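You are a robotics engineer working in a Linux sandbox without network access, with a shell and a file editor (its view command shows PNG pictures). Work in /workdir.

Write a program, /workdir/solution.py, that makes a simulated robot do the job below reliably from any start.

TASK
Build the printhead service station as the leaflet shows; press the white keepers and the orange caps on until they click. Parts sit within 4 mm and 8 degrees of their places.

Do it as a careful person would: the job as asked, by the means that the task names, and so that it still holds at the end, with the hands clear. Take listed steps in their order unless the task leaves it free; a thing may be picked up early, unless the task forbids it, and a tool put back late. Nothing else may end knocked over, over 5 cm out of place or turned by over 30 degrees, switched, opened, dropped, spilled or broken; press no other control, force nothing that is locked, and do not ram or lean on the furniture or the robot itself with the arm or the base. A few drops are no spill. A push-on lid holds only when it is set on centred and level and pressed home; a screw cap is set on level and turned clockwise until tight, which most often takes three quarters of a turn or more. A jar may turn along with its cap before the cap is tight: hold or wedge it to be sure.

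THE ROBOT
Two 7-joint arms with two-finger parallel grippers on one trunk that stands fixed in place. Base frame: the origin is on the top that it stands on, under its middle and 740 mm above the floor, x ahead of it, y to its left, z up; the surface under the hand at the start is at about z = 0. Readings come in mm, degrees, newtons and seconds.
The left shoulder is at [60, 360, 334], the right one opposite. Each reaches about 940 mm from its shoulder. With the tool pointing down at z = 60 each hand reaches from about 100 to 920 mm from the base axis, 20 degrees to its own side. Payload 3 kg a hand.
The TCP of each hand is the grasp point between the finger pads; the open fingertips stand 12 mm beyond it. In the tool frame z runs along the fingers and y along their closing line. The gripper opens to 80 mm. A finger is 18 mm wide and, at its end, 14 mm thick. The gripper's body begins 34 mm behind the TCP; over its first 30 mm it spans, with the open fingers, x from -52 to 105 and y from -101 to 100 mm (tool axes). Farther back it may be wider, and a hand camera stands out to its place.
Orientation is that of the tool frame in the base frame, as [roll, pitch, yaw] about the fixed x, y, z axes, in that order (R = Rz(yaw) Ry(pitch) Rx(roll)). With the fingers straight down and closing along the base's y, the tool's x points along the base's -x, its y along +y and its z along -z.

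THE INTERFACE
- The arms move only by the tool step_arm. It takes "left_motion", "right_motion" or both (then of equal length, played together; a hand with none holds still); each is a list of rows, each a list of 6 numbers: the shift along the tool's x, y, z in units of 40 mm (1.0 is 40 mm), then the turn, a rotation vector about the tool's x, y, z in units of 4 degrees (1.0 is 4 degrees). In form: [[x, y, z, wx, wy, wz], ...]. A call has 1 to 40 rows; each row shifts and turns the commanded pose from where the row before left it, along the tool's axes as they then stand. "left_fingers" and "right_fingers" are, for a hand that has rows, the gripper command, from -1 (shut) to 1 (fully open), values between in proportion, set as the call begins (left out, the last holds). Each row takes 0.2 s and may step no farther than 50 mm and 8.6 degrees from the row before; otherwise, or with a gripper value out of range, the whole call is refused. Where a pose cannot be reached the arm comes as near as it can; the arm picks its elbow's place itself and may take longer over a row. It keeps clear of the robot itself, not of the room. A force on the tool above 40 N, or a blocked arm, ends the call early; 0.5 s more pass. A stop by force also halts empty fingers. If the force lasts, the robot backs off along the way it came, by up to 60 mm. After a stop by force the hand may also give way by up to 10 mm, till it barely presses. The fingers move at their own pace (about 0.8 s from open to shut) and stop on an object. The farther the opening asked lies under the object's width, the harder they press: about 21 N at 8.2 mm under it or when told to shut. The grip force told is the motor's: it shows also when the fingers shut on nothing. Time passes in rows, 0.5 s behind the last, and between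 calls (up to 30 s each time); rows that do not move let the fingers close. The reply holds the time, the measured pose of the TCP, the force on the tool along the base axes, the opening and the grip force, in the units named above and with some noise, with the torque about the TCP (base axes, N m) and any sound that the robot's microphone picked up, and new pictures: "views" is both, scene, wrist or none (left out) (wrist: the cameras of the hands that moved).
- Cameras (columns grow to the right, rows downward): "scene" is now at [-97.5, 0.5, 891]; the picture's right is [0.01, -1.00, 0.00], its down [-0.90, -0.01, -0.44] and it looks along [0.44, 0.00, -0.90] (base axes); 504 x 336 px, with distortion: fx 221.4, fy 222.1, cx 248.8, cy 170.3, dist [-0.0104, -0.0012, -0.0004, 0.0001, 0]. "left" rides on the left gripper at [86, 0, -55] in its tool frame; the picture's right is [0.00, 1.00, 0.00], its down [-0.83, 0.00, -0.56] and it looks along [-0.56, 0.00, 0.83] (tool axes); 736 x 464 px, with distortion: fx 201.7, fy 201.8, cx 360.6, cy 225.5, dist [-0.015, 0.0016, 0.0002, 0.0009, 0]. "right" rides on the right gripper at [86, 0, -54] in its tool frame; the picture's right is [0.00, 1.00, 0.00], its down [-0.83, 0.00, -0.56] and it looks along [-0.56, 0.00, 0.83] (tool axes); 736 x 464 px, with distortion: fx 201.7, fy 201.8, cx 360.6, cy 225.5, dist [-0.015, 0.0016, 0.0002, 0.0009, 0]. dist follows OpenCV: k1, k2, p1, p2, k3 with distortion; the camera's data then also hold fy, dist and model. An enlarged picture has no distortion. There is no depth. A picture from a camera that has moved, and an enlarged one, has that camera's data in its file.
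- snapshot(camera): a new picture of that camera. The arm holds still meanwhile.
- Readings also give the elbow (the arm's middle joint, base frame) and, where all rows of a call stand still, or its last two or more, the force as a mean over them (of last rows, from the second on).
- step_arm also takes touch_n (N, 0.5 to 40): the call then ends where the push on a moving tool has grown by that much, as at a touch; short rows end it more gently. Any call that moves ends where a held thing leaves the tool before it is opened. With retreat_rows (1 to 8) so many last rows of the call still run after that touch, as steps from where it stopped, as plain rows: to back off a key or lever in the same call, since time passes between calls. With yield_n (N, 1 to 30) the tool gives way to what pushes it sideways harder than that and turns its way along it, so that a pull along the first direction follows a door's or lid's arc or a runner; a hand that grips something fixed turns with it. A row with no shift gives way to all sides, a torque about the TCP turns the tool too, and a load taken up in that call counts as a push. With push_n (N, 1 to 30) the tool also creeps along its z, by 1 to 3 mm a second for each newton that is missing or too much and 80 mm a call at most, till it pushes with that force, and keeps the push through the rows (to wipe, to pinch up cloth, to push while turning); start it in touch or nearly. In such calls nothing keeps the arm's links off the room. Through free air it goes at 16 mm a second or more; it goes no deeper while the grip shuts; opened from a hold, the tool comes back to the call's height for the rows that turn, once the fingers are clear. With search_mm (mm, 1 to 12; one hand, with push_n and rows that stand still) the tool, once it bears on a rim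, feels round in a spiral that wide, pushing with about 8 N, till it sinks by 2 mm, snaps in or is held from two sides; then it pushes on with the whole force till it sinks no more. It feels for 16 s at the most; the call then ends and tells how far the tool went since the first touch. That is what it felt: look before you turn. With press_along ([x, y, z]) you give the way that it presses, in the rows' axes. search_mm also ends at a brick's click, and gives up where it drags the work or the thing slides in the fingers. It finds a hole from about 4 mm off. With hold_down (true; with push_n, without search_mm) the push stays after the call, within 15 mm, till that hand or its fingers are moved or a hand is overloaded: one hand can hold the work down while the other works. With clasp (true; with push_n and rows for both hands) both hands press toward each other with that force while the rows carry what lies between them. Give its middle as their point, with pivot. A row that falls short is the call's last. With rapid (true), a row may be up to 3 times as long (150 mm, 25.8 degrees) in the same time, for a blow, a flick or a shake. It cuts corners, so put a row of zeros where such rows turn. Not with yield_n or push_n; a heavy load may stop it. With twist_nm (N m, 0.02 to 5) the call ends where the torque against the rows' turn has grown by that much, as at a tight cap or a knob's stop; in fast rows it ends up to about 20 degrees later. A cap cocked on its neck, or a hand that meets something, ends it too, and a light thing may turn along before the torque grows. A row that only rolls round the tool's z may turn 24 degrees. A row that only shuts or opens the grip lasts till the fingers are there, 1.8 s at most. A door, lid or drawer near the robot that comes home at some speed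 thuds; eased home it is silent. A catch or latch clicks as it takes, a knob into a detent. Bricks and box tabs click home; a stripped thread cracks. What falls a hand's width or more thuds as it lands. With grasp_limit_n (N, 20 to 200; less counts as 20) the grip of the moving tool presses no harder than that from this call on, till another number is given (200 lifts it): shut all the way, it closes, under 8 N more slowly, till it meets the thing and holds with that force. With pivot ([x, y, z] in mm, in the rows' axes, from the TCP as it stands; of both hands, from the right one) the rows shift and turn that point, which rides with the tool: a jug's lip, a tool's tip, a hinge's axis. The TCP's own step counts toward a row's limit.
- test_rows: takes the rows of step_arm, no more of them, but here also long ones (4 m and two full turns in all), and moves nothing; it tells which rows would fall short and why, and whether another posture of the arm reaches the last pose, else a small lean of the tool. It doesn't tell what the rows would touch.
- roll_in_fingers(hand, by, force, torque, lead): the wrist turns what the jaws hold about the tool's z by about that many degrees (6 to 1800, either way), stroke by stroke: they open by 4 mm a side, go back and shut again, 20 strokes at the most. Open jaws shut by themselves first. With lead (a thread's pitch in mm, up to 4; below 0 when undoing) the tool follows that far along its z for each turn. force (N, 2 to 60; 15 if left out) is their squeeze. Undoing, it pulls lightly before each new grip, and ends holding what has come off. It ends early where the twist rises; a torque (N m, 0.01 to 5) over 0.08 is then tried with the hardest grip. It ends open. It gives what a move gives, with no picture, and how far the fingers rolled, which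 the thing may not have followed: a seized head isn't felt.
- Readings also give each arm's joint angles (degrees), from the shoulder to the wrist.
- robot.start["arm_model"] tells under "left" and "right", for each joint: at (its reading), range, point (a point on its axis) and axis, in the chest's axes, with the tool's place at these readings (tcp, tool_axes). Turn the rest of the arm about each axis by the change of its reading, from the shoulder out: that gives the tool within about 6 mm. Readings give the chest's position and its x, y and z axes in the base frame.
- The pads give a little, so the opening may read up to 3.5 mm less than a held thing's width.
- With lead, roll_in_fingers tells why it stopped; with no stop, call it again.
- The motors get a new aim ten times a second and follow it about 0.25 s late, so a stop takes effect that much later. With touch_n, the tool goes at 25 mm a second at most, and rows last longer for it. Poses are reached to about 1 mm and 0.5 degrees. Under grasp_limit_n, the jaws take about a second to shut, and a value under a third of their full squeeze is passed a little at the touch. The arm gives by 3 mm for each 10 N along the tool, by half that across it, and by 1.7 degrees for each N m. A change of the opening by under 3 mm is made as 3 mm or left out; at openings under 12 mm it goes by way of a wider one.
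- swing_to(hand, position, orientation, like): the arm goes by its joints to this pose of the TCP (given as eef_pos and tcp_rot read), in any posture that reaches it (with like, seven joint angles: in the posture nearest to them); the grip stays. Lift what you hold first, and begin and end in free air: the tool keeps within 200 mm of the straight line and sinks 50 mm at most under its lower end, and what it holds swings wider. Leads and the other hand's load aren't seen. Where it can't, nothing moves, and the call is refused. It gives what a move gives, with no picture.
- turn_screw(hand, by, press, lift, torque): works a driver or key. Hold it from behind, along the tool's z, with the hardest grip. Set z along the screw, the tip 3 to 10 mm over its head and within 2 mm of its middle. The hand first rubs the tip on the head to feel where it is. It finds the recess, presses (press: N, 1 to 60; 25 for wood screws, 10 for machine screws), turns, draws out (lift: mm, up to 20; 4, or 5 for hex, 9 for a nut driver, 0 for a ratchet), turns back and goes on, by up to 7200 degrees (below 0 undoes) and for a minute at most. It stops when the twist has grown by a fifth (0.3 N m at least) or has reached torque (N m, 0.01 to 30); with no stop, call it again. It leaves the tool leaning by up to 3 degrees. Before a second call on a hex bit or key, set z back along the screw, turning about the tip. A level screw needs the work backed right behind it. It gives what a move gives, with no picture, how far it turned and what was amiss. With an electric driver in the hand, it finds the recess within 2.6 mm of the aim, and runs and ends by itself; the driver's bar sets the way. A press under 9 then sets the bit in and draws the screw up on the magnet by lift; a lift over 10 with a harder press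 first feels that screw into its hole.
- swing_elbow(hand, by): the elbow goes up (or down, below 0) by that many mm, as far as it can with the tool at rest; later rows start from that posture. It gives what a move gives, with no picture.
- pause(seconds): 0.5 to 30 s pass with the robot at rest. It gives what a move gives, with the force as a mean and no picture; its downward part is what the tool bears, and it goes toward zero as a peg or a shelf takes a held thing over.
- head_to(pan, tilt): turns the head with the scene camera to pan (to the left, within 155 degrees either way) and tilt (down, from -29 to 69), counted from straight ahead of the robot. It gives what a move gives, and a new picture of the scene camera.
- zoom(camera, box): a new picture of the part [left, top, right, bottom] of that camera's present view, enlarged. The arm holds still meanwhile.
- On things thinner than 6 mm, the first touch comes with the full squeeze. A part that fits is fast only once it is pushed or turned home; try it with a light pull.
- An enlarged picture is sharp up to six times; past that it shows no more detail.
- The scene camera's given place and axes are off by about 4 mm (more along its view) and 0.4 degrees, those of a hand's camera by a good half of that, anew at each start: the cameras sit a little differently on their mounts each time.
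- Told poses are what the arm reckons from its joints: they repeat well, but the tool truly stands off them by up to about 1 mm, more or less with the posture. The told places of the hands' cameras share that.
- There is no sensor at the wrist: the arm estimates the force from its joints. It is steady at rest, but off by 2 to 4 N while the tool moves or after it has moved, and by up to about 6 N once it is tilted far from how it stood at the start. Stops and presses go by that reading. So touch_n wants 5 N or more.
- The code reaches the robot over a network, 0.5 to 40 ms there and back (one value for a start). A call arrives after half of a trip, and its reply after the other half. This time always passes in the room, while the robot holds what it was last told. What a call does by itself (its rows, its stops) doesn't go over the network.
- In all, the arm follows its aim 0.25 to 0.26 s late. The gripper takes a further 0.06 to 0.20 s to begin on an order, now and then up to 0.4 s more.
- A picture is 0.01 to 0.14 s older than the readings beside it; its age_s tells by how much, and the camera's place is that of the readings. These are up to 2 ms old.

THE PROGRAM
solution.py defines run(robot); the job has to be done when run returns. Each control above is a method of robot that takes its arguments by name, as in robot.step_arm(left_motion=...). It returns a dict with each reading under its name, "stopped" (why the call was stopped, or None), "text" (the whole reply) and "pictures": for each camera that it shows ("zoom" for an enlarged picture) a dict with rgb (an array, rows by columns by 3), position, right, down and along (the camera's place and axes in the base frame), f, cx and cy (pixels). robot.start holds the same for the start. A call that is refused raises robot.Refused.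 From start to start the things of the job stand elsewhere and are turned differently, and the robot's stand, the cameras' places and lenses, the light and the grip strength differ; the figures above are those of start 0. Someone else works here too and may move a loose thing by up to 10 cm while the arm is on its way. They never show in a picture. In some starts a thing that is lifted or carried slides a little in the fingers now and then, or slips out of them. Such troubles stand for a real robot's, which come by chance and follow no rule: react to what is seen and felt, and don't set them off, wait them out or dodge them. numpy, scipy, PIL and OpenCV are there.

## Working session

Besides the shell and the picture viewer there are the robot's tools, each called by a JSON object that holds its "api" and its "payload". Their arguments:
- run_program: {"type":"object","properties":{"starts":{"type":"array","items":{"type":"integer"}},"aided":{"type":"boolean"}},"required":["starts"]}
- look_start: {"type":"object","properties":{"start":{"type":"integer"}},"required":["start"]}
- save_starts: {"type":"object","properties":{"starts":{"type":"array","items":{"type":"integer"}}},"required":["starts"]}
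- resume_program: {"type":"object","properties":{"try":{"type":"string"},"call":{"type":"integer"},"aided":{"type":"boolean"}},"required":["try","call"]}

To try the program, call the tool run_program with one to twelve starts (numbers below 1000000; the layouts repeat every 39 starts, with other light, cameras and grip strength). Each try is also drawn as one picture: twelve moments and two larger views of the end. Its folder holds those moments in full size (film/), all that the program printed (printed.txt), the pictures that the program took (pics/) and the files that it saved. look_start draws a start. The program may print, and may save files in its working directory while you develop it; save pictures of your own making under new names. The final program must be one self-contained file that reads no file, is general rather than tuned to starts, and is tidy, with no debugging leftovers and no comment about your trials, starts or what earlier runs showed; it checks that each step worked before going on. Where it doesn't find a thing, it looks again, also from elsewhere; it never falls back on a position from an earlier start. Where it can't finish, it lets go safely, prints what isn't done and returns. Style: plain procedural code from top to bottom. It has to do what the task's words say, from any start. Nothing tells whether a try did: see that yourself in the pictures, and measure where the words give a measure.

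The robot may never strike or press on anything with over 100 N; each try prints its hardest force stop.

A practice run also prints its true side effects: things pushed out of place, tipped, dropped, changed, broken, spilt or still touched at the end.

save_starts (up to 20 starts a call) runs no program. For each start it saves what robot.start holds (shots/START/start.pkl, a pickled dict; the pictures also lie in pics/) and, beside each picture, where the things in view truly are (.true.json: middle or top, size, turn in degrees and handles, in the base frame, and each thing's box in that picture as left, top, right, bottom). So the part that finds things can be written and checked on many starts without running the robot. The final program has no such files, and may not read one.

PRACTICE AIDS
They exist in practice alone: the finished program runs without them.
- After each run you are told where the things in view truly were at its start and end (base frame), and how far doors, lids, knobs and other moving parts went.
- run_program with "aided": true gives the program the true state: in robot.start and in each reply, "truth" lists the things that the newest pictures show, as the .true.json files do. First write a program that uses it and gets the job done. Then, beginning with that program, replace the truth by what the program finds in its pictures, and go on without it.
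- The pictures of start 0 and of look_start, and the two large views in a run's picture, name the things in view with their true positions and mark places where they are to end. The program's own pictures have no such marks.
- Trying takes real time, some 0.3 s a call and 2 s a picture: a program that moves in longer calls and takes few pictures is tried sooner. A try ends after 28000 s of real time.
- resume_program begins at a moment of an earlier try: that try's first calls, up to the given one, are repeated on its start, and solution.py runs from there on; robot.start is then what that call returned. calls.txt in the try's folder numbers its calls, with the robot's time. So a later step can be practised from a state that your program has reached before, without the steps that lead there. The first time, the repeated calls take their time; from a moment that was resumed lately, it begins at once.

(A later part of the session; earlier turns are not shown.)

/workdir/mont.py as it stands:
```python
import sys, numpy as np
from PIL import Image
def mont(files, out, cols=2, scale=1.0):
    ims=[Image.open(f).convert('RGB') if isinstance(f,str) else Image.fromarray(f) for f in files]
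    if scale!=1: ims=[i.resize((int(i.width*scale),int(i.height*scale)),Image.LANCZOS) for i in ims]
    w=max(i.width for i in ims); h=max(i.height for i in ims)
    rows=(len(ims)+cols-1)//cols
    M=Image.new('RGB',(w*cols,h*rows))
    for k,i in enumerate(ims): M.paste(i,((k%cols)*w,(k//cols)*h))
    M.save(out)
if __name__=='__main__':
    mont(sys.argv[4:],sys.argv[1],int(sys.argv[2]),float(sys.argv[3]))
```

```bash
cd /workdir; python3 - <<'EOF'
import json,glob,pickle
for s in range(26):
    T={}
    for c in ('scene','left','right'):
        for t in json.load(open(f'shots/{s}/pics/000_{c}.true.json'))['things']:
            T[(t['name'],tuple(t['centre']))]=t
    st=pickle.load(open(f'shots/{s}/start.pkl','rb'))
    if s==1: print(st['text'], st.keys())
    print('==',s, st['left_eef_pos'], st['right_eef_pos'], st.get('head pan, tilt'), st.get('chest position'))
    short={'station chassis':'CH','waste ink pad':'pad','spittoon hood':'hood','nozzle wiper':'wip','cap sled':'sled','post keeper':'keep','nozzle cap':'cap','sled spring':'spr'}
    print('  '+'; '.join(f"{short.get(t['name'],t['name'])} {int(t['centre'][0])},{int(t['centre'][1])},{int(t['centre'][2])} y{int(t['yaw'])}"+(f" t{t['tilt']}" if t['tilt'] else '') for t in sorted(T.values(),key=lambda t:t['name'])))
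sizes={}
for f in glob.glob('shots/*/pics/*.true.json'):
    for t in json.load(open(f))['things']:
        sizes.setdefault(t['name'],set()).add(tuple(t['size']))
for k,v in sizes.items(): print(k,v)
EOF
```

```text
== 0 [560.5, 180.0, 290.9] [584.7, -353.9, 286.2] [0.5, 64.0] [-0.1, 0.0, 333.9]
  sled 121,42,6 y-107; leaflet 560,-75,133 y-90; cap 311,-208,7 y-105 t90; cap 353,-88,7 y136 t90; cap 12,-200,7 y22 t90; cap 96,-164,7 y-77 t90; wip 288,319,16 y-9; wip 396,95,16 y-56; pack of surface wipes 551,345,27 y-83; keep 407,-31,7 y-72; keep 429,-156,7 y-101; hood 94,150,17 y-91; CH 239,-8,21 y101; pad 360,235,14 y-148
time_s: 0.0
left_eef_pos: [499.7, 284.4, 264.5]
left_tcp_rot: [-180.0, 0.0, -180.0]
left_force: [0.0, 0.0, 0.0]
left_moment: [0.0, 0.0, 0.0]
left_width: 80.0
left_finger_force: 0.0
left_joint angles: [4.7, -12.3, 5.0, 143.1, 1.4, 49.2, 8.7]
left_elbow: [73.1, 352.0, 659.9]
right_eef_pos: [571.1, -188.7, 282.5]
right_tcp_rot: [-180.0, 0.0, -180.0]
right_force: [0.0, 0.0, 0.0]
right_moment: [0.0, 0.0, 0.0]
right_width: 80.0
right_finger_force: 0.1
right_joint angles: [13.8, 1.6, 4.8, 124.2, -0.1, 54.2, 18.7]
right_elbow: [146.9, -332.0, 648.0]
chest position: [-0.0, -0.1, 334.0]
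chest axes: [[1.0, 0.0, 0.0], [0.0, 1.0, 0.0], [0.0, 0.0, 1.0]] dict_keys(['stopped', 'text', 'time_s', 'left_eef_pos', 'left_tcp_rot', 'left_force', 'left_moment', 'left_width', 'left_finger_force', 'left_joint angles', 'left_elbow', 'right_eef_pos', 'right_tcp_rot', 'right_force', 'right_moment', 'right_width', 'right_finger_force', 'right_joint angles', 'right_elbow', 'chest position', 'chest axes', 'pictures', 'arm_model'])
== 1 [499.7, 284.4, 264.5] [571.1, -188.7, 282.5] None [-0.0, -0.1, 334.0]
  sled 414,-171,6 y158; leaflet 610,125,133 y-90; cap 202,-199,7 y84 t90; cap 104,-69,7 y-3 t90; cap 334,-77,7 y-26 t90; cap 375,30,7 y-85 t90; wip 304,151,16 y148; wip 274,260,16 y113; pack of surface wipes 601,545,27 y-83; keep 350,-21,7 y-82; keep 339,-315,7 y-30; spr 431,197,10 y17; hood 292,493,17 y147; CH 190,44,21 y88; pad 410,293,14 y-33
== 2 [463.0, 486.8, 341.7] [571.7, -94.2, 324.0] None [0.2, -0.2, 334.1]
  sled 374,-45,6 y100; leaflet 553,48,133 y-91; cap 223,-286,7 y50 t90; cap 267,-328,7 y82 t90; cap 206,-222,7 y-130 t90; cap 170,37,7 y-89 t90; wip 19,215,16 y-58; wip 395,50,16 y-126; pack of surface wipes 551,445,27 y-83; keep 61,-197,7 y34; keep 384,103,7 y-49; hood 340,291,17 y-38; CH 277,36,21 y-87; pad 136,-51,14 y-76
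== 3 [629.5, 154.3, 284.4] [540.8, -313.7, 305.6] None [0.2, -0.2, 334.0]
  sled 153,-202,6 y152; leaflet 610,25,133 y-90; cap 255,-193,7 y-133 t90; cap 216,113,7 y-8 t90; cap 282,-376,7 y-56 t90; cap 461,-43,7 y-34 t90; wip 414,383,16 y-75; wip 341,165,16 y-85; pack of surface wipes 601,445,27 y-83; keep 232,57,7 y75; keep 193,-130,7 y-155; spr 451,163,10 y82; spr 272,119,10 y127; hood 298,254,17 y160; CH 241,-59,21 y178; pad 373,62,14 y-83
== 4 [520.9, 344.9, 278.2] [532.5, -220.0, 270.9] None [-0.0, -0.0, 334.0]
  sled 292,-91,6 y99; leaflet 608,62,133 y-91; cap 351,-255,7 y22 t90; cap 358,-164,7 y170 t90; cap 271,-202,7 y14 t90; cap 426,-280,7 y-151 t90; wip 166,54,16 y146; wip 364,395,16 y111; pack of surface wipes 601,495,27 y-83; keep 454,-108,7 y-151; keep 222,-112,7 y139; spr 247,10,10 y-26; spr 454,56,10 y-21; hood 267,406,17 y-47; CH 306,180,21 y90; pad 454,203,14 y34
== 5 [626.7, 74.5, 299.5] [512.7, -334.4, 306.9] None [0.2, -0.0, 334.2]
  sled 302,-303,6 y-21; leaflet 610,-25,133 y-90; cap 370,-172,7 y-106 t90; cap 176,-66,7 y9 t90; cap 529,-278,7 y132 t90; cap 353,-447,7 y101 t90; wip 171,-126,16 y1; wip 372,-117,16 y-9; pack of surface wipes 601,395,27 y-83; keep 449,34,7 y114; spr 430,70,10 y94; hood 396,197,17 y-55; CH 288,15,21 y-92; pad 306,249,14 y83
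== 6 [363.1, 557.8, 330.4] [480.3, 70.3, 267.3] None [0.0, 0.0, 334.0]
  sled 449,115,6 y-92; leaflet 611,99,133 y-91; cap 288,-157,7 y-79 t90; cap 131,-59,7 y166 t90; cap 186,-93,7 y66 t90; cap 342,-4,7 y129 t90; wip 419,262,16 y-86; wip 328,551,16 y22; pack of surface wipes 601,595,27 y-83; keep 329,-149,7 y-144; keep 382,160,7 y152; spr 241,329,10 y-51; spr 262,576,10 y-96; hood 391,338,17 y28; CH 238,165,21 y-75; pad 279,402,14 y-2
== 7 [574.8, 305.5, 294.3] [611.4, -213.9, 269.2] None [-0.0, -0.1, 334.1]
  sled 341,123,6 y-78; leaflet 610,-125,133 y-90; cap 160,-257,7 y77 t90; cap 278,-229,7 y112 t90; cap 279,-178,7 y-52 t90; wip 182,222,16 y-77; wip 474,-6,16 y-107; pack of surface wipes 601,295,27 y-83; keep 454,-76,7 y-54; keep 331,-96,7 y94; spr 331,-211,10 y127; spr 185,176,10 y104; hood 381,-20,17 y2; CH 184,-63,21 y-164; pad 168,73,14 y-80
== 8 [598.9, 193.6, 311.3] [562.5, -235.7, 321.1] None [-0.0, 0.1, 334.1]
  sled 436,-44,6 y-113; leaflet 599,-11,133 y-93; cap 303,-96,7 y-35 t90; cap 297,-275,7 y25 t90; cap 386,-223,7 y-22 t90; cap 224,-58,7 y83 t90; wip 445,197,16 y-157; wip 431,150,16 y-156; pack of surface wipes 601,495,27 y-83; keep 229,-187,7 y-46; keep 187,-236,7 y-114; spr 222,287,10 y-30; hood 383,294,17 y-91; CH 259,121,21 y44; pad 228,354,14 y68
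== 9 [537.9, 8.4, 307.7] [403.7, -409.8, 260.7] None [0.1, -0.0, 334.1]
  sled 417,32,6 y-87; leaflet 604,1,133 y-92; cap 123,-199,7 y54 t90; cap 362,-282,7 y-31 t90; cap 307,-181,7 y-26 t90; cap 216,-319,7 y-1 t90; wip 214,51,16 y132; wip 239,312,16 y-44; keep 411,-155,7 y153; keep 459,-351,7 y123; spr 230,-241,10 y139; hood 101,87,17 y178; CH 256,-54,21 y16; pad 454,198,14 y37
== 10 [497.7, 285.4, 317.2] [514.7, -91.2, 317.3] None [0.0, 0.1, 333.9]
  sled 379,-79,6 y23; leaflet 594,-35,133 y-93; cap 289,37,7 y-8 t90; cap 331,52,7 y152 t90; cap 405,-301,7 y62 t90; cap 292,-185,7 y81 t90; wip 307,196,16 y39; wip 392,274,16 y114; pack of surface wipes 601,445,27 y-83; keep 375,0,7 y-153; keep 450,26,7 y82; spr 374,60,10 y-1; spr 398,348,10 y168; hood 375,202,17 y-96; CH 160,39,21 y68; pad 305,275,14 y-83
== 11 [533.1, 404.9, 280.0] [624.7, -69.0, 280.9] None [0.1, 0.0, 334.1]
  sled 357,-103,6 y-178; leaflet 610,75,133 y-90; cap 170,-47,7 y28 t90; cap 371,-297,7 y160 t90; cap 186,-134,7 y-108 t90; cap 446,10,7 y6 t90; wip 320,325,16 y177; wip 455,116,16 y-46; pack of surface wipes 601,495,27 y-83; keep 490,-93,7 y97; keep 326,-250,7 y-150; spr 261,-115,10 y32; spr 474,204,10 y134; hood 445,441,17 y11; CH 251,110,21 y152; pad 208,290,14 y-13
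== 12 [558.8, 127.9, 237.7] [422.2, -331.7, 268.9] [0.2, 62.5] [0.0, -0.1, 333.8]
  sled 381,-32,6 y-82; leaflet 610,-75,133 y-90; cap 245,-169,7 y42 t90; cap 265,-395,7 y61 t90; cap 429,-302,7 y-144 t90; cap 369,-326,7 y143 t90; wip 436,209,16 y86; wip 154,82,16 y-157; pack of surface wipes 601,345,27 y-83; keep 435,-402,7 y125; keep 309,-223,7 y17; spr 302,44,10 y89; spr 437,-128,10 y45; hood 306,281,17 y-141; CH 218,-61,21 y4; pad 295,130,14 y-179
== 13 [668.1, 202.6, 302.2] [572.5, -358.5, 259.6] None [0.0, -0.2, 334.0]
  sled 458,-181,6 y-118; leaflet 610,-25,133 y-90; cap 386,-5,7 y56 t90; cap 231,0,7 y-121 t90; cap 330,-208,7 y-175 t90; cap 442,-94,7 y-87 t90; wip 295,360,16 y-107; wip 434,-6,16 y101; pack of surface wipes 601,395,27 y-83; keep 185,-195,7 y158; keep 338,-306,7 y109; spr 131,-52,10 y25; hood 160,193,17 y-149; CH 313,-8,21 y-90; pad 322,251,14 y3
== 14 [592.3, 90.0, 324.8] [500.4, -353.4, 293.3] None [0.0, -0.2, 334.0]
  sled 430,227,6 y85; leaflet 604,51,133 y-90; cap 221,-144,7 y59 t90; cap 343,-244,7 y-16 t90; cap 126,-164,7 y-80 t90; cap 435,-61,7 y-176 t90; wip 199,53,16 y159; wip 409,-1,16 y-74; keep 462,-264,7 y37; keep 303,-296,7 y60; spr 329,-197,10 y99; spr 439,-135,10 y113; hood 177,228,17 y-139; CH 321,15,21 y100; pad 289,438,14 y-62
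== 15 [470.1, 119.8, 250.4] [550.4, -352.8, 247.2] None [-0.1, 0.0, 334.1]
  sled 141,-149,6 y10; leaflet 560,25,133 y-90; cap 207,-240,7 y-99 t90; cap 275,-395,7 y91 t90; cap 366,-328,7 y-41 t90; cap 359,-239,7 y-123 t90; wip 258,283,16 y-79; wip 260,318,16 y-93; pack of surface wipes 551,445,27 y-83; keep 196,109,7 y150; keep 235,-298,7 y-80; spr 325,-135,10 y82; spr 365,-76,10 y144; hood 395,100,17 y110; CH 286,13,21 y-93; pad 184,-42,14 y34
== 16 [584.7, 212.0, 302.1] [455.2, -167.4, 305.0] None [0.1, 0.1, 333.9]
  sled 165,-149,6 y113; leaflet 553,13,133 y-89; cap 80,-218,7 y-133 t90; cap 414,-117,7 y-29 t90; cap 179,5,7 y165 t90; cap 36,-178,7 y21 t90; wip 370,246,16 y-7; wip 347,-51,16 y-15; pack of surface wipes 551,445,27 y-83; keep 129,27,7 y-53; keep 332,-258,7 y-135; spr 262,304,10 y91; spr 379,-24,10 y100; hood 208,380,17 y-129; CH 271,28,21 y-90; pad 359,147,14 y-21
== 17 [470.8, 479.2, 288.2] [633.0, 25.4, 332.3] None [0.1, -0.2, 333.9]
  sled 223,-149,6 y3; leaflet 599,76,133 y-90; cap 414,-117,7 y117 t90; cap 329,-88,7 y-66 t90; cap 258,-279,7 y-14 t90; cap 248,15,7 y49 t90; wip 448,235,16 y148; wip 253,265,16 y-79; pack of surface wipes 601,495,27 y-83; spr 466,307,10 y-95; hood 228,320,17 y75; CH 239,182,21 y175; pad 415,68,14 y149
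== 18 [625.0, 245.7, 242.7] [566.7, -186.4, 259.1] None [-0.1, 0.0, 334.0]
  sled 349,-239,6 y92; leaflet 610,75,133 y-90; cap 358,22,7 y-58 t90; cap 333,-80,7 y22 t90; cap 158,-210,7 y-147 t90; cap 415,-243,7 y-126 t90; wip 329,311,16 y-72; wip 365,86,16 y-174; pack of surface wipes 601,495,27 y-83; keep 394,174,7 y-115; keep 181,-110,7 y-137; spr 446,-49,10 y-147; hood 252,421,17 y-177; CH 144,80,21 y96; pad 447,287,14 y91
== 19 [389.0, 411.2, 275.8] [581.0, 8.8, 250.5] None [-0.0, 0.0, 334.3]
  sled 329,47,6 y-87; leaflet 560,75,133 y-90; cap 411,-6,7 y22 t90; cap 423,-280,7 y150 t90; cap 139,167,7 y21 t90; cap 293,-87,7 y-4 t90; wip 331,320,16 y1; wip 391,312,16 y85; pack of surface wipes 551,495,27 y-83; keep 384,45,7 y10; keep 390,-164,7 y-130; spr 426,195,10 y86; spr 290,399,10 y6; hood 246,294,17 y67; CH 235,109,21 y-88; pad 107,-47,14 y23
== 20 [592.6, 136.9, 251.4] [428.9, -349.3, 335.7] None [-0.3, -0.1, 334.0]
  sled 404,-199,6 y-134; leaflet 601,-16,133 y-90; cap 453,-52,7 y-76 t90; cap 247,-289,7 y-66 t90; cap 303,-222,7 y53 t90; cap 202,-344,7 y80 t90; wip 485,324,16 y-143; wip 238,121,16 y-25; pack of surface wipes 601,395,27 y-83; keep 307,-297,7 y179; keep 430,-314,7 y19; spr 356,-41,10 y52; hood 441,133,17 y12; CH 199,-67,21 y-42; pad 272,215,14 y179
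== 21 [492.1, 431.5, 314.3] [478.0, -84.6, 259.5] None [0.1, -0.0, 334.0]
  sled 294,-179,6 y108; leaflet 546,32,133 y-88; cap 327,-337,7 y155 t90; cap 146,-147,7 y-65 t90; cap 400,-285,7 y-68 t90; cap 257,44,7 y-162 t90; wip 305,202,16 y-64; wip 194,285,16 y-85; pack of surface wipes 551,445,27 y-83; keep 231,-32,7 y160; keep 183,64,7 y-42; spr 302,-82,10 y130; spr 392,171,10 y-39; hood 358,346,17 y-161; CH 147,167,21 y164; pad 210,418,14 y22
== 22 [556.7, 57.2, 300.2] [498.2, -451.0, 283.7] None [-0.0, -0.0, 334.2]
  sled 395,1,6 y-1; leaflet 610,-125,133 y-90; cap 278,-340,7 y-31 t90; cap 360,-337,7 y-121 t90; cap 463,-233,7 y17 t90; wip 409,-88,16 y146; wip 228,66,16 y-83; pack of surface wipes 601,295,27 y-83; keep 293,-432,7 y-116; keep 460,-371,7 y-4; spr 265,112,10 y82; spr 254,241,10 y21; hood 147,23,17 y169; CH 272,-164,21 y114; pad 217,296,14 y-24
== 23 [591.0, -52.4, 335.0] [443.8, -515.2, 324.8] None [0.0, 0.1, 334.2]
  sled 390,-86,6 y-1; leaflet 581,-84,133 y-93; cap 406,-454,7 y106 t90; cap 212,-32,7 y73 t90; cap 265,-386,7 y-74 t90; wip 330,172,16 y122; wip 528,200,16 y126; keep 427,-301,7 y-140; keep 276,-143,7 y160; spr 449,229,10 y114; spr 242,-87,10 y128; hood 112,-17,17 y71; CH 253,-275,21 y-21; pad 321,58,14 y-23
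== 24 [545.1, -7.9, 265.0] [533.7, -413.5, 262.5] None [-0.2, -0.2, 333.8]
  sled 458,-288,6 y-92; leaflet 610,-125,133 y-90; cap 326,-271,7 y-111 t90; cap 302,-364,7 y-74 t90; cap 183,-98,7 y105 t90; cap 386,-382,7 y133 t90; wip 65,124,16 y85; pack of surface wipes 601,295,27 y-83; keep 238,-291,7 y-127; keep 400,-241,7 y30; spr 236,-129,10 y126; spr 151,-157,10 y66; hood 412,31,17 y-16; CH 316,-125,21 y-90; pad 331,67,14 y123
== 25 [562.9, 379.3, 272.0] [555.4, -117.2, 270.1] None [0.1, -0.1, 334.0]
  sled 452,-207,6 y-112; leaflet 610,75,133 y-90; cap 474,-69,7 y-148 t90; cap 150,10,7 y-78 t90; cap 422,118,7 y143 t90; cap 217,-139,7 y108 t90; wip 354,27,16 y177; wip 275,-55,16 y133; pack of surface wipes 601,495,27 y-83; keep 457,-13,7 y-141; keep 366,-152,7 y-124; spr 474,-108,10 y-172; spr 465,127,10 y-24; hood 293,444,17 y-94; CH 256,173,21 y-36; pad 364,-77,14 y162
station chassis {(232.0, 80.0, 42.0)}
waste ink pad {(36.0, 52.0, 28.0)}
spittoon hood {(49.0, 65.0, 34.0)}
nozzle wiper {(12.0, 24.0, 31.0)}
sled spring {(12.0, 12.0, 20.0)}
cap sled {(115.0, 36.0, 11.0)}
post keeper {(14.0, 14.0, 14.0)}
nozzle cap {(13.0, 28.0, 18.0)}
leaflet {(420.0, 193.0, 265.0)}
pack of surface wipes {(215.0, 112.0, 53.0)}
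```

```bash
cd /workdir; python3 mont.py tmp/a.png 4 1.0 $(for s in 1 2 3 4 5 6 7 8 9 10 11 12 13 14 15 16; do echo shots/$s/pics/000_scene.png; done); for s in 0 1 2 3 4 5 6 7 8 9 10 11 12 13 14; do python3 -c "
import json
for c in ('scene','left'):
    d=json.load(open('shots/$s/pics/000_'+c+'.json')); print($s,c,d['position'],d['along'],d['f'],d['cx'],d['cy'],d.get('dist'),d.get('model'))"; done
```

```text
0 scene [-97.5, 0.5, 891.0] [0.4391, 0.0034, -0.8984] 221.4 248.8 170.3 [-0.0104, -0.0012, -0.0004, 0.0001, 0] radial
0 left [475.0, 180.2, 345.4] [0.5624, -0.001, -0.8269] 201.7 360.6 225.5 [-0.015, 0.0016, 0.0002, 0.0009, 0] radial
1 scene [90.7, 79.9, 1084.7] [0.1253, -0.0351, -0.9915] 372.6 248.8 170.3 [-0.0104, -0.0012, -0.0004, 0.0001, 0] radial
1 left [414.2, 284.3, 318.5] [0.5619, 0.0009, -0.8272] 201.7 360.6 225.5 [-0.015, 0.0016, 0.0002, 0.0009, 0] radial
2 scene [-114.6, -148.0, 1091.4] [0.4017, 0.2008, -0.8935] 350.5 248.8 170.3 [-0.0104, -0.0012, -0.0004, 0.0001, 0] radial
2 left [376.9, 486.9, 395.8] [0.5626, -0.0009, -0.8268] 201.7 360.6 225.5 [-0.015, 0.0016, 0.0002, 0.0009, 0] radial
3 scene [65.0, -720.2, 642.9] [0.2676, 0.7463, -0.6095] 336.2 248.8 170.3 [-0.0104, -0.0012, -0.0004, 0.0001, 0] radial
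3 left [544.2, 154.5, 338.4] [0.5622, 0.0004, -0.827] 201.7 360.6 225.5 [-0.015, 0.0016, 0.0002, 0.0009, 0] radial
4 scene [87.8, -697.2, 643.8] [0.3338, 0.7504, -0.5705] 425.9 248.8 170.3 [-0.0104, -0.0012, -0.0004, 0.0001, 0] radial
4 left [435.5, 344.9, 332.1] [0.5646, 0.0011, -0.8254] 201.7 360.6 225.5 [-0.015, 0.0016, 0.0002, 0.0009, 0] radial
5 scene [101.8, -68.3, 1046.8] [0.1098, 0.0128, -0.9939] 310.2 248.8 170.3 [-0.0104, -0.0012, -0.0004, 0.0001, 0] radial
5 left [541.0, 74.1, 353.7] [0.5627, 0.0015, -0.8266] 201.7 360.6 225.5 [-0.015, 0.0016, 0.0002, 0.0009, 0] radial
6 scene [22.8, 188.8, 1051.4] [0.2421, 0.0038, -0.9703] 430.0 248.8 170.3 [-0.0104, -0.0012, -0.0004, 0.0001, 0] radial
6 left [277.2, 558.1, 384.7] [0.5628, -0.0001, -0.8266] 201.7 360.6 225.5 [-0.015, 0.0016, 0.0002, 0.0009, 0] radial
7 scene [5.1, -161.0, 1105.0] [0.2128, 0.1535, -0.965] 443.6 248.8 170.3 [-0.0104, -0.0012, -0.0004, 0.0001, 0] radial
7 left [490.0, 305.5, 347.7] [0.5613, 0.0002, -0.8277] 201.7 360.6 225.5 [-0.015, 0.0016, 0.0002, 0.0009, 0] radial
8 scene [51.2, 81.8, 1035.5] [0.1884, -0.1293, -0.9735] 390.8 248.8 170.3 [-0.0104, -0.0012, -0.0004, 0.0001, 0] radial
8 left [513.6, 193.4, 365.3] [0.5611, -0.0004, -0.8277] 201.7 360.6 225.5 [-0.015, 0.0016, 0.0002, 0.0009, 0] radial
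9 scene [58.0, -165.7, 1019.2] [0.1725, 0.0781, -0.9819] 391.0 248.8 170.3 [-0.0104, -0.0012, -0.0004, 0.0001, 0] radial
9 left [452.5, 8.3, 361.9] [0.5635, -0.001, -0.8261] 201.7 360.6 225.5 [-0.015, 0.0016, 0.0002, 0.0009, 0] radial
10 scene [-49.3, 60.1, 1021.8] [0.2729, 0.0184, -0.9619] 371.1 248.8 170.3 [-0.0104, -0.0012, -0.0004, 0.0001, 0] radial
10 left [411.8, 285.3, 371.4] [0.5625, -0.0012, -0.8267] 201.7 360.6 225.5 [-0.015, 0.0016, 0.0002, 0.0009, 0] radial
11 scene [55.1, 192.7, 1019.6] [0.2417, -0.1611, -0.9569] 431.8 248.8 170.3 [-0.0104, -0.0012, -0.0004, 0.0001, 0] radial
11 left [447.6, 404.7, 334.2] [0.5624, -0.0013, -0.8268] 201.7 360.6 225.5 [-0.015, 0.0016, 0.0002, 0.0009, 0] radial
12 scene [-95.8, 0.3, 892.5] [0.4611, 0.002, -0.8874] 267.4 248.8 170.3 [-0.0104, -0.0012, -0.0004, 0.0001, 0] radial
12 left [473.3, 127.8, 291.5] [0.5633, 0.0007, -0.8262] 201.7 360.6 225.5 [-0.015, 0.0016, 0.0002, 0.0009, 0] radial
13 scene [-24.2, 112.2, 1050.1] [0.386, -0.1227, -0.9143] 396.1 248.8 170.3 [-0.0104, -0.0012, -0.0004, 0.0001, 0] radial
13 left [582.1, 203.1, 356.3] [0.5616, -0.0013, -0.8274] 201.7 360.6 225.5 [-0.015, 0.0016, 0.0002, 0.0009, 0] radial
14 scene [49.7, -27.7, 1082.9] [0.2091, 0.0448, -0.9769] 399.1 248.8 170.3 [-0.0104, -0.0012, -0.0004, 0.0001, 0] radial
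14 left [506.9, 90.3, 379.0] [0.5632, 0.0002, -0.8264] 201.7 360.6 225.5 [-0.015, 0.0016, 0.0002, 0.0009, 0] radial
```

View /workdir/tmp/a.png

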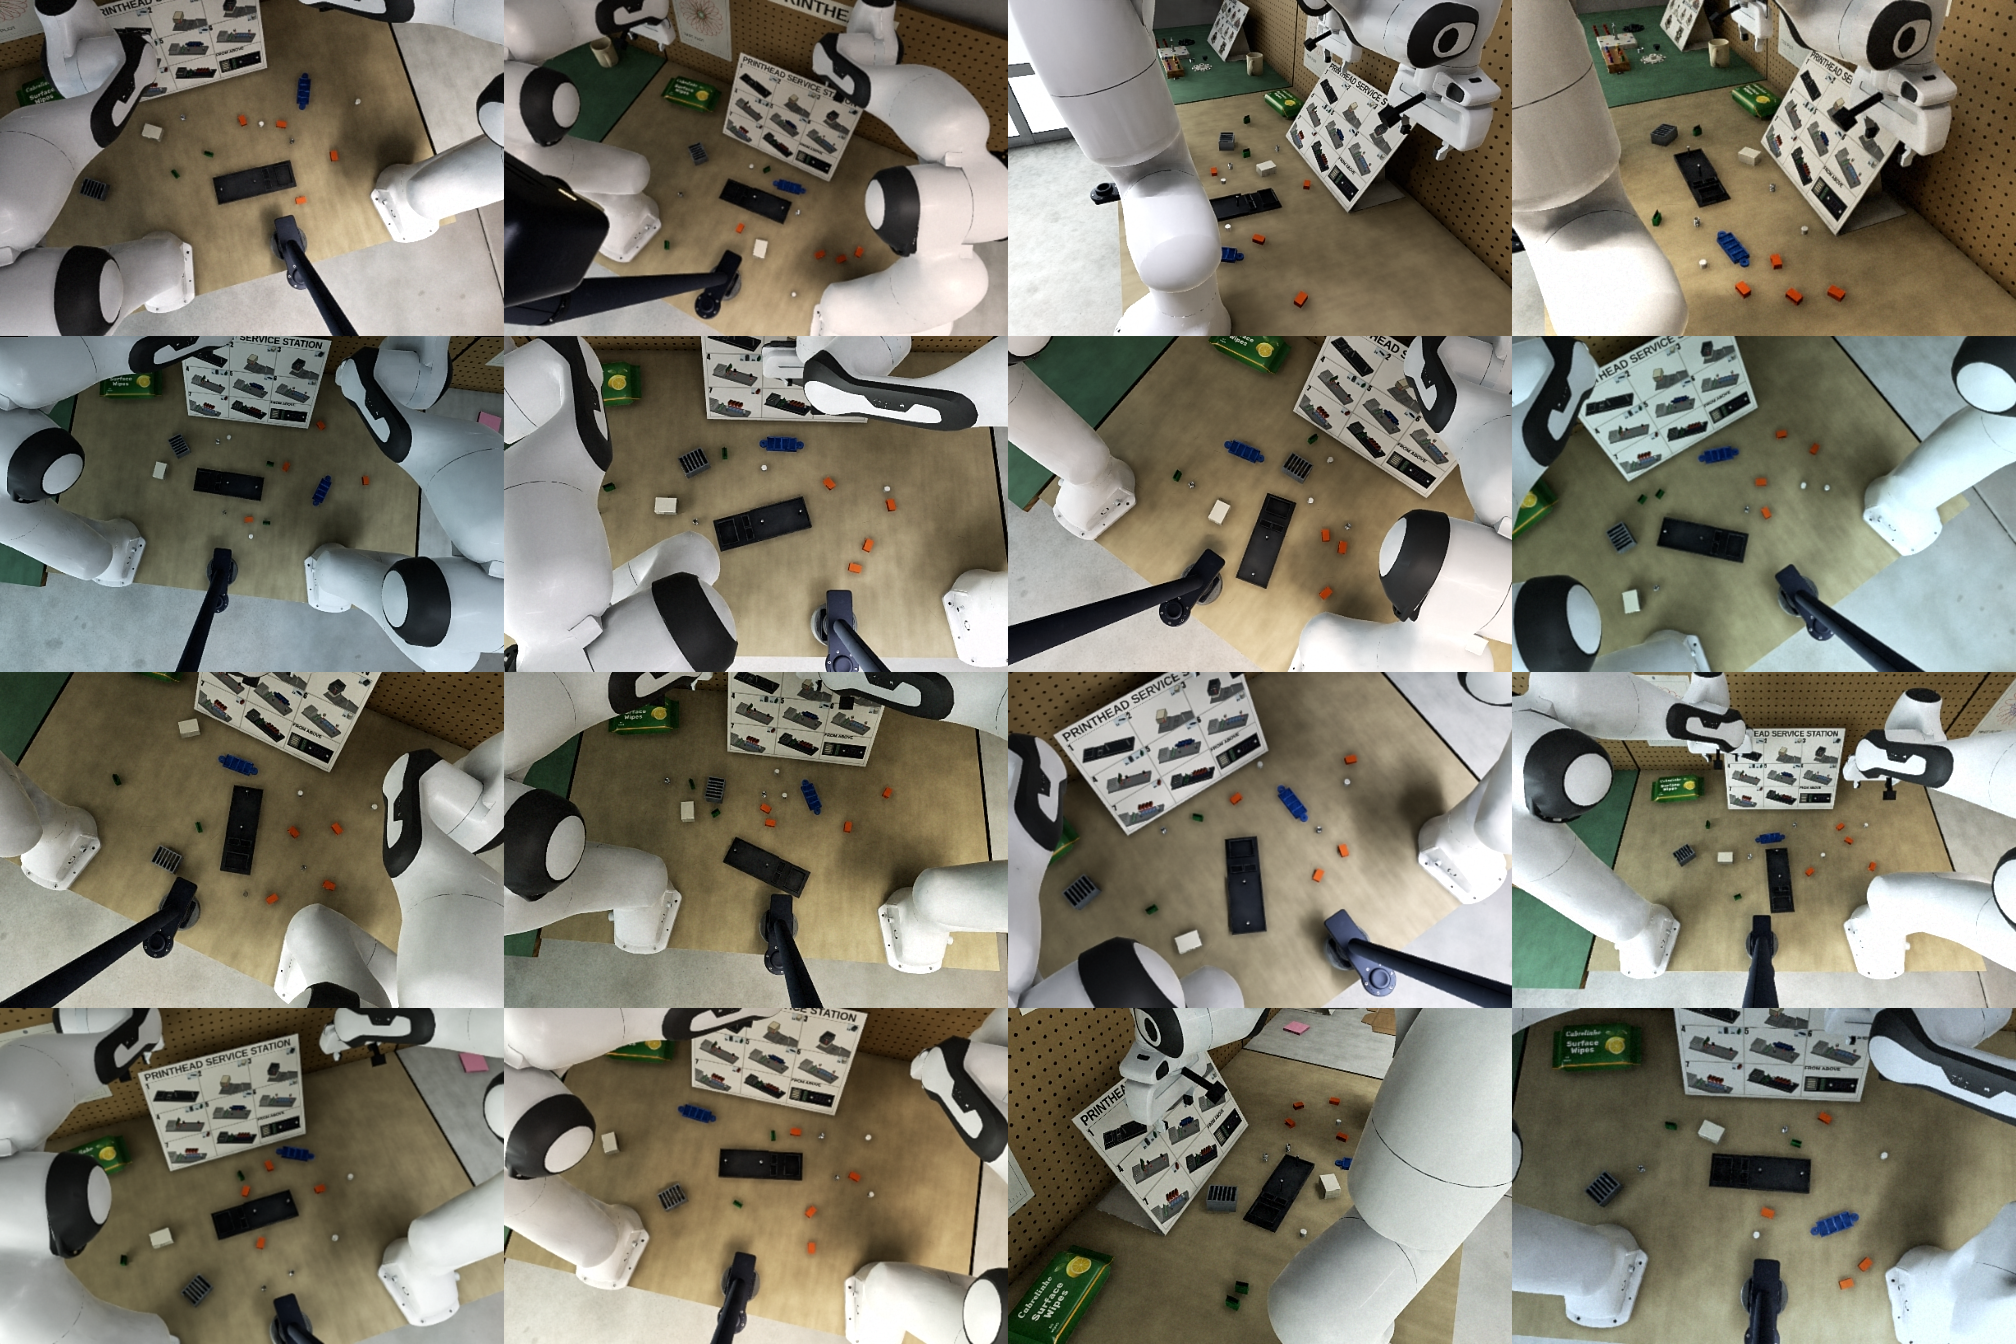

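```bash
cd /workdir
cat > xl.py <<'EOF'
import numpy as np, pickle
from scipy.spatial.transform import Rotation as Rot
class X:
    def __init__(s, robot):
        s.robot=robot; s.r=robot.start; s.log=[]
    def pose(s,h):
        return np.array(s.r[h+'_eef_pos'],float), Rot.from_euler('xyz',s.r[h+'_tcp_rot'],degrees=True).as_matrix()
    def rows(s,h,p1,R1,mm=40,deg=8):
        p0,R0=s.pose(h); p1=np.array(p1,float)
        w=Rot.from_matrix(R0.T@R1).as_rotvec()
        n=int(max(1,np.ceil(np.linalg.norm(p1-p0)/mm),np.ceil(np.degrees(np.linalg.norm(w))/deg)))
        out=[]
        for i in range(n):
            R=R0@Rot.from_rotvec(w*i/n).as_matrix()
            out.append(list(R.T@(p1-p0)/n/40)+list(np.degrees(w)/n/4))
        return [[float(v) for v in r] for r in out]
    def go(s,h,p,R,mm=40,deg=8,f=None,say=True,**k):
        rows=s.rows(h,p,R,mm,deg)
        while rows:
            a={h+'_motion':rows[:40]}; rows=rows[40:]
            if f is not None: a[h+'_fingers']=f
            s.r=s.robot.step_arm(**a,**k)
            if s.r['stopped']: break
        q,Q=s.pose(h)
        if say: print(h,'go',np.round(p,1),'err',np.round(q-p,2),np.round(np.degrees(Rot.from_matrix(R.T@Q).as_rotvec()),2),'F',s.r[h+'_force'],'w',s.r[h+'_width'],'q',s.r[h+'_joint angles'],'t',s.r['time_s'],s.r['stopped'])
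        return s.r
    def grip(s,h,w,n=4,**k):
        s.r=s.robot.step_arm(**{h+'_motion':[[0]*6]*n,h+'_fingers':float(np.clip(w/40-1,-1,1))},**k)
        print(h,'grip',w,'->',s.r[h+'_width'],s.r[h+'_finger_force'],'F',s.r[h+'_force'],'t',s.r['time_s'],s.r['stopped'])
        return s.r
    def keep(s,pic,h,tag):
        d=dict(pic); d['tag']=tag; d['hand']=h; d['pose']=s.pose(h) if h!='scene' else None; d['width']=s.r.get(h+'_width'); s.log.append(d); return d
    def snap(s,h,tag=''):
        r=s.robot.snapshot(camera=h); return s.keep(r['pictures'][h],h,tag)
    def zoom_at(s,h,P,z,tag=''):
        p,R=s.pose(h)
        c=p+R@np.array([85.5,0,-54.3]); a=np.radians(34.2)
        right=R@[0,1,0]; down=R@[-np.cos(a),0,-np.sin(a)]; al=R@[-np.sin(a),0,np.cos(a)]
        d=np.array(P)-c; u=360.6+201.7*(d@right)/(d@al); v=225.5+201.7*(d@down)/(d@al)
        W,H=736/z,464/z
        u=np.clip(u,W/2,736-W/2); v=np.clip(v,H/2,464-H/2)
        r=s.robot.zoom(camera=h,box=[float(u-W/2),float(v-H/2),float(u+W/2),float(v+H/2)])
        return s.keep(r['pictures']['zoom'],h,tag)
    def save(s,name='log.pkl'):
        pickle.dump(s.log,open(name,'wb'))
def down(yaw,tilt=0):
    # yaw: heading of the tool's x (camera side); tilt>0 lifts the camera side
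    return (Rot.from_euler('z',yaw,degrees=True)*Rot.from_euler('x',180,degrees=True)*Rot.from_euler('y',tilt,degrees=True)).as_matrix()
def dirv(yaw): return np.array([np.cos(np.radians(yaw)),np.sin(np.radians(yaw)),0])
EOF
cat > solution.py <<'EOF'
import sys; sys.path.insert(0,'/workdir')
from xl import *
import os,time
def run(robot):
    x=X(robot); print(os.getcwd())
    h='right'
    x.snap(h,'fing'); x.zoom_at(h,[584.7,-353.9-40,286.2],6,'fingL'); x.zoom_at(h,[584.7,-353.9+40,286.2],6,'fingR')
    x.go(h,[380,-300,250],down(180))
    ch=np.array([239,-8,0.]); ax=dirv(101)
    for yaw in (180,):
        for off in (-75,0,75):
            P=ch+ax*off
            x.go(h,P-dirv(yaw)*85.5+[0,0,90],down(yaw))
            x.zoom_at(h,P,2.6,f'top{off}')
    x.snap(h,'wide')
    for yaw in (191,101):
        for off in (-75,0,75):
            P=ch+ax*off
            x.go(h,P+dirv(yaw)*10+[0,0,70],down(yaw))
            x.zoom_at(h,P+[0,0,15],3,f'obl{yaw}_{off}')
    x.snap(h,'wide')
    for name,P in (('cap',[353,-88,7]),('spring',[290,-167,10]),('keeper',[407,-31,7])):
        P=np.array(P,float)
        for yaw in ((226,136) if name=='cap' else (180,)):
            x.go(h,P*[1,1,0]+[0,0,80],down(yaw))
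            x.go(h,P*[1,1,0]+[0,0,40],down(yaw))
            x.zoom_at(h,P,6,name)
            x.go(h,P*[1,1,0]+[0,0,80],down(yaw))
    for name,P in (('cap',[311,-208,7]),('spring',[290,-167,10])):
        P=np.array(P,float)
        x.go(h,P*[1,1,0]-dirv(180)*85+[0,0,60],down(180))
        x.zoom_at(h,P,6,name+'top')
    x.save()
EOF
```

```text
(no output)
```

{"api": "run_program", "payload": {"starts": [0], "aided": true}}

```text
start 0: the program ran to its end; ended at 35 s after 44 calls; force stops 0; side effects: none; picture: runs/004_start0/film.png
truly, at the start (base frame, mm): station chassis middle [239.0, -8.0, 21.0], turned 101.0 degrees; waste ink pad middle [360.0, 235.0, 14.0], turned -148.0 degrees; spittoon hood middle [94.0, 150.0, 17.0], turned -91.0 degrees; nozzle wiper middle [288.0, 319.0, 16.0], turned -9.0 degrees; nozzle wiper middle [396.0, 95.0, 16.0], turned -56.0 degrees; cap sled middle [121.0, 42.0, 6.0], turned -107.0 degrees; post keeper middle [407.0, -31.0, 7.0], turned -72.0 degrees; post keeper middle [429.0, -156.0, 7.0], turned -101.0 degrees; nozzle cap middle [311.0, -208.0, 7.0], turned -105.0 degrees; nozzle cap middle [353.0, -88.0, 7.0], turned 136.0 degrees; nozzle cap middle [12.0, -200.0, 7.0], turned 22.0 degrees; nozzle cap middle [96.0, -164.0, 7.0], turned -77.0 degrees; pack of surface wipes middle [551.0, 345.0, 27.0], turned -83.0 degrees; leaflet middle [560.0, -75.0, 133.0], turned -90.0 degrees
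truly, at the end (base frame, mm): station chassis middle [239.0, -8.0, 21.0], turned 101.0 degrees; waste ink pad middle [360.0, 235.0, 14.0], turned -148.0 degrees; spittoon hood middle [94.0, 150.0, 17.0], turned -91.0 degrees; nozzle wiper middle [288.0, 319.0, 16.0], turned -9.0 degrees; nozzle wiper middle [396.0, 95.0, 16.0], turned -56.0 degrees; sled spring middle [290.0, -167.0, 10.0], turned -151.0 degrees; cap sled middle [121.0, 42.0, 6.0], turned -107.0 degrees; post keeper middle [407.0, -31.0, 7.0], turned -72.0 degrees; post keeper middle [429.0, -156.0, 7.0], turned -101.0 degrees; nozzle cap middle [311.0, -208.0, 7.0], turned -105.0 degrees; nozzle cap middle [353.0, -88.0, 7.0], turned 136.0 degrees; nozzle cap middle [12.0, -200.0, 7.0], turned 22.0 degrees; leaflet middle [560.0, -75.0, 133.0], turned -90.0 degrees; pack of surface wipes middle [551.0, 345.0, 27.0], turned -83.0 degrees
 -0. ] F [0.4, 0.7, 0.0] w 79.9 q [97.0, 6.6, -35.3, 164.2, 21.6, 10.9, 119.6] t 12.6 None
right go [237.1   1.8  70. ] err [-0.79 -0.22 -1.1 ] [ 0.1 -0.2 -0.1] F [1.0, -0.3, 0.6] w 79.9 q [110.4, 15.5, -39.2, 153.1, 33.7, 17.8, 118.7] t 13.6 None
right go [222.8  75.4  70. ] err [-0.28  0.46  0.4 ] [ 0.1 -0.2 -0.1] F [0.7, -0.2, 1.3] w 79.9 q [119.3, 25.3, -43.8, 140.8, 41.3, 26.6, 119.1] t 14.6 None
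right go [353. -88.  80.] err [ 0.6 -0.6 -0.1] [-0.2 -0.4 -0.3] F [-0.6, 1.9, 0.1] w 79.9 q [77.4, 10.3, -30.4, 155.4, 19.5, 16.2, -17.7] t 18.4 None
right go [353. -88.  40.] err [0.5 0.  0.2] [-0.1  0.3  0.4] F [-0.2, 0.4, 1.1] w 79.9 q [69.7, 18.5, -20.0, 152.4, 31.9, 12.2, -26.3] t 19.1 None
right go [353. -88.  80.] err [-1.5  0.1 -0.3] [ 0.3 -0.1 -0.1] F [-0.2, 1.5, 0.1] w 79.9 q [78.6, 10.3, -31.4, 155.5, 18.4, 16.3, -16.2] t 19.9 None
right go [353. -88.  80.] err [ 0.8  0.2 -0.3] [0.1 0.2 0.2] F [-1.1, 1.2, -0.4] w 79.9 q [98.0, 14.5, -48.1, 153.8, 34.3, 19.7, 62.2] t 22.9 None
right go [353. -88.  40.] err [ 0.1 -0.2 -0.4] [ 0.1  0.2 -0. ] F [0.7, 1.6, 0.5] w 79.9 q [86.4, 22.1, -33.5, 150.5, 49.2, 16.2, 50.8] t 23.6 None
right go [353. -88.  80.] err [-0.9 -0.5 -0.3] [-0.2 -0.1 -0. ] F [-0.4, 0.7, -0.1] w 79.9 q [99.4, 14.6, -49.0, 154.2, 35.0, 19.1, 61.8] t 24.6 None
right go [ 290. -167.   80.] err [-0.2  0.1  0.2] [ 0.1 -0.5 -0.3] F [0.0, 2.1, 0.8] w 79.9 q [96.2, -4.1, -63.4, 172.5, -24.0, 9.8, 56.3] t 26.4 None
right go [ 290. -167.   40.] err [0.8 0.  0.7] [-0.   0.2  0.1] F [0.2, 1.1, 2.2] w 79.9 q [81.7, 12.9, -25.9, 165.4, 61.5, 6.5, -4.9] t 27.7 None
right go [ 290. -167.   80.] err [ 0.   0.8 -0.1] [-0.   0.2  0.1] F [-1.1, 0.2, -0.3] w 79.9 q [144.1, 32.0, -83.4, 166.0, 74.4, 33.4, -9.6] t 29.8 None
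right go [407. -31.  80.] err [ 0.5 -0.7 -1.2] [0.3 0.4 0.2] F [-0.7, 0.3, 0.7] w 79.9 q [115.0, 45.2, -66.1, 135.4, 65.5, 45.7, 0.1] t 31.3 None
right go [407. -31.  40.] err [-0.1  1.   1.4] [-0.4 -0.2 -0.4] F [-0.9, 1.6, 0.8] w 79.9 q [109.8, 47.7, -58.8, 133.9, 71.4, 41.8, -3.9] t 32.1 None
right go [407. -31.  80.] err [-0.5 -0.7 -1.2] [ 0.1 -0.3  0.1] F [-0.4, 0.6, 0.8] w 79.9 q [115.2, 44.8, -65.8, 135.9, 65.8, 44.4, -0.1] t 32.9 None
right go [ 396. -208.   60.] err [-0.9 -0.6  1.4] [-0.1  0.2 -0.2] F [-0.2, 1.1, 0.2] w 79.9 q [108.8, 38.0, -69.0, 153.6, 75.2, 36.7, -27.2] t 34.4 None
right go [ 375. -167.   60.] err [ 0.6  0.2 -1. ] [0.2 0.  0.1] F [1.2, -1.0, 1.3] w 79.9 q [114.5, 37.4, -67.6, 153.2, 74.4, 35.5, -19.2] t 35.4 None
```

```bash
cd /workdir; head -14 runs/004_start0/printed.txt; ls runs/004_start0 runs/004_start0/pics | head -70 | tr '\n' ' '; cd runs/004_start0/pics; python3 /workdir/mont.py /workdir/tmp/a.png 2 1 $(ls *zoom.png | sed -n '1,5p') $(ls *right.png | sed -n 3p); python3 /workdir/mont.py /workdir/tmp/b.png 2 1 $(ls *zoom.png | sed -n '6,11p');  python3 /workdir/mont.py /workdir/tmp/c.png 2 1 $(ls *zoom.png | sed -n '12,17p')
```

```text
/workdir/runs/004_start0
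right go [ 380 -300  250] err [-0.1 -0.1 -0.4] [ 0.  -0.2 -0. ] F [1.5, 0.1, 1.0] w 79.9 q [5.7, -34.3, 5.5, 164.4, 3.9, 49.6, 7.7] t 1.9 None
right go [338.8 -81.6  90. ] err [-0.71  0.32  0.7 ] [0.2 0.  0.1] F [-0.2, -0.2, 1.5] w 79.9 q [16.4, 6.5, 26.5, 156.9, -10.1, 17.7, 52.5] t 3.9 None
right go [324.5  -8.   90. ] err [0.9 0.3 0. ] [0.2 0.  0.1] F [-0.8, -0.1, 0.1] w 79.9 q [24.2, 12.7, 26.1, 148.0, -15.6, 21.5, 64.4] t 4.9 None
right go [310.2  65.6  90. ] err [-1.09 -0.12  0.9 ] [-0.2  0.1 -0.4] F [-0.3, -0.3, 0.2] w 79.9 q [31.6, 18.9, 25.7, 138.2, -18.4, 25.7, 72.3] t 5.9 None
right go [243.5 -83.5  70. ] err [-0.09 -0.77 -0.6 ] [-0.6 -0.2  0.3] F [0.1, 1.8, -0.9] w 79.9 q [22.4, 4.7, 29.7, 167.4, -14.4, 8.2, 55.6] t 7.5 None
right go [229.2  -9.9  70. ] err [-0.88  0.51 -1.2 ] [ 0.6  0.1 -0. ] F [0.6, -0.1, 0.7] w 79.9 q [32.6, 11.3, 27.0, 156.3, -21.5, 15.1, 69.1] t 8.6 None
right go [214.9  63.7  70. ] err [0.13 0.99 0.6 ] [-0.1 -0.   0.1] F [-0.3, 0.5, 1.3] w 79.9 q [39.7, 17.9, 26.2, 145.1, -23.3, 20.1, 75.8] t 9.6 None
right go [251.4 -71.8  70. ] err [ 1.5  -0.39  1.3 ] [ 0.   0.3 -0. ] F [0.4, 0.7, 0.0] w 79.9 q [97.0, 6.6, -35.3, 164.2, 21.6, 10.9, 119.6] t 12.6 None
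right go [237.1   1.8  70. ] err [-0.79 -0.22 -1.1 ] [ 0.1 -0.2 -0.1] F [1.0, -0.3, 0.6] w 79.9 q [110.4, 15.5, -39.2, 153.1, 33.7, 17.8, 118.7] t 13.6 None
right go [222.8  75.4  70. ] err [-0.28  0.46  0.4 ] [ 0.1 -0.2 -0.1] F [0.7, -0.2, 1.3] w 79.9 q [119.3, 25.3, -43.8, 140.8, 41.3, 26.6, 119.1] t 14.6 None
right go [353. -88.  80.] err [ 0.6 -0.6 -0.1] [-0.2 -0.4 -0.3] F [-0.6, 1.9, 0.1] w 79.9 q [77.4, 10.3, -30.4, 155.4, 19.5, 16.2, -17.7] t 18.4 None
right go [353. -88.  40.] err [0.5 0.  0.2] [-0.1  0.3  0.4] F [-0.2, 0.4, 1.1] w 79.9 q [69.7, 18.5, -20.0, 152.4, 31.9, 12.2, -26.3] t 19.1 None
right go [353. -88.  80.] err [-1.5  0.1 -0.3] [ 0.3 -0.1 -0.1] F [-0.2, 1.5, 0.1] w 79.9 q [78.6, 10.3, -31.4, 155.5, 18.4, 16.3, -16.2] t 19.9 None
runs/004_start0: calls.txt film film.png log.pkl pics printed.txt solution.py  runs/004_start0/pics: 000_left.json 000_left.png 000_right.json 000_right.png 000_scene.json 000_scene.png 001_right.json 001_right.png 002_zoom.json 002_zoom.png 003_zoom.json 003_zoom.png 006_zoom.json 006_zoom.png 008_zoom.json 008_zoom.png 011_zoom.json 011_zoom.png 012_right.json 012_right.png 014_zoom.json 014_zoom.png 016_zoom.json 016_zoom.png 018_zoom.json 018_zoom.png 021_zoom.json 021_zoom.png 023_zoom.json 023_zoom.png 025_zoom.json 025_zoom.png 026_right.json 026_right.png 030_zoom.json 030_zoom.png 035_zoom.json 035_zoom.png 039_zoom.json 039_zoom.png 044_zoom.json 044_zoom.png 047_zoom.json 047_zoom.png 050_zoom.json 050_zoom.png 
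```

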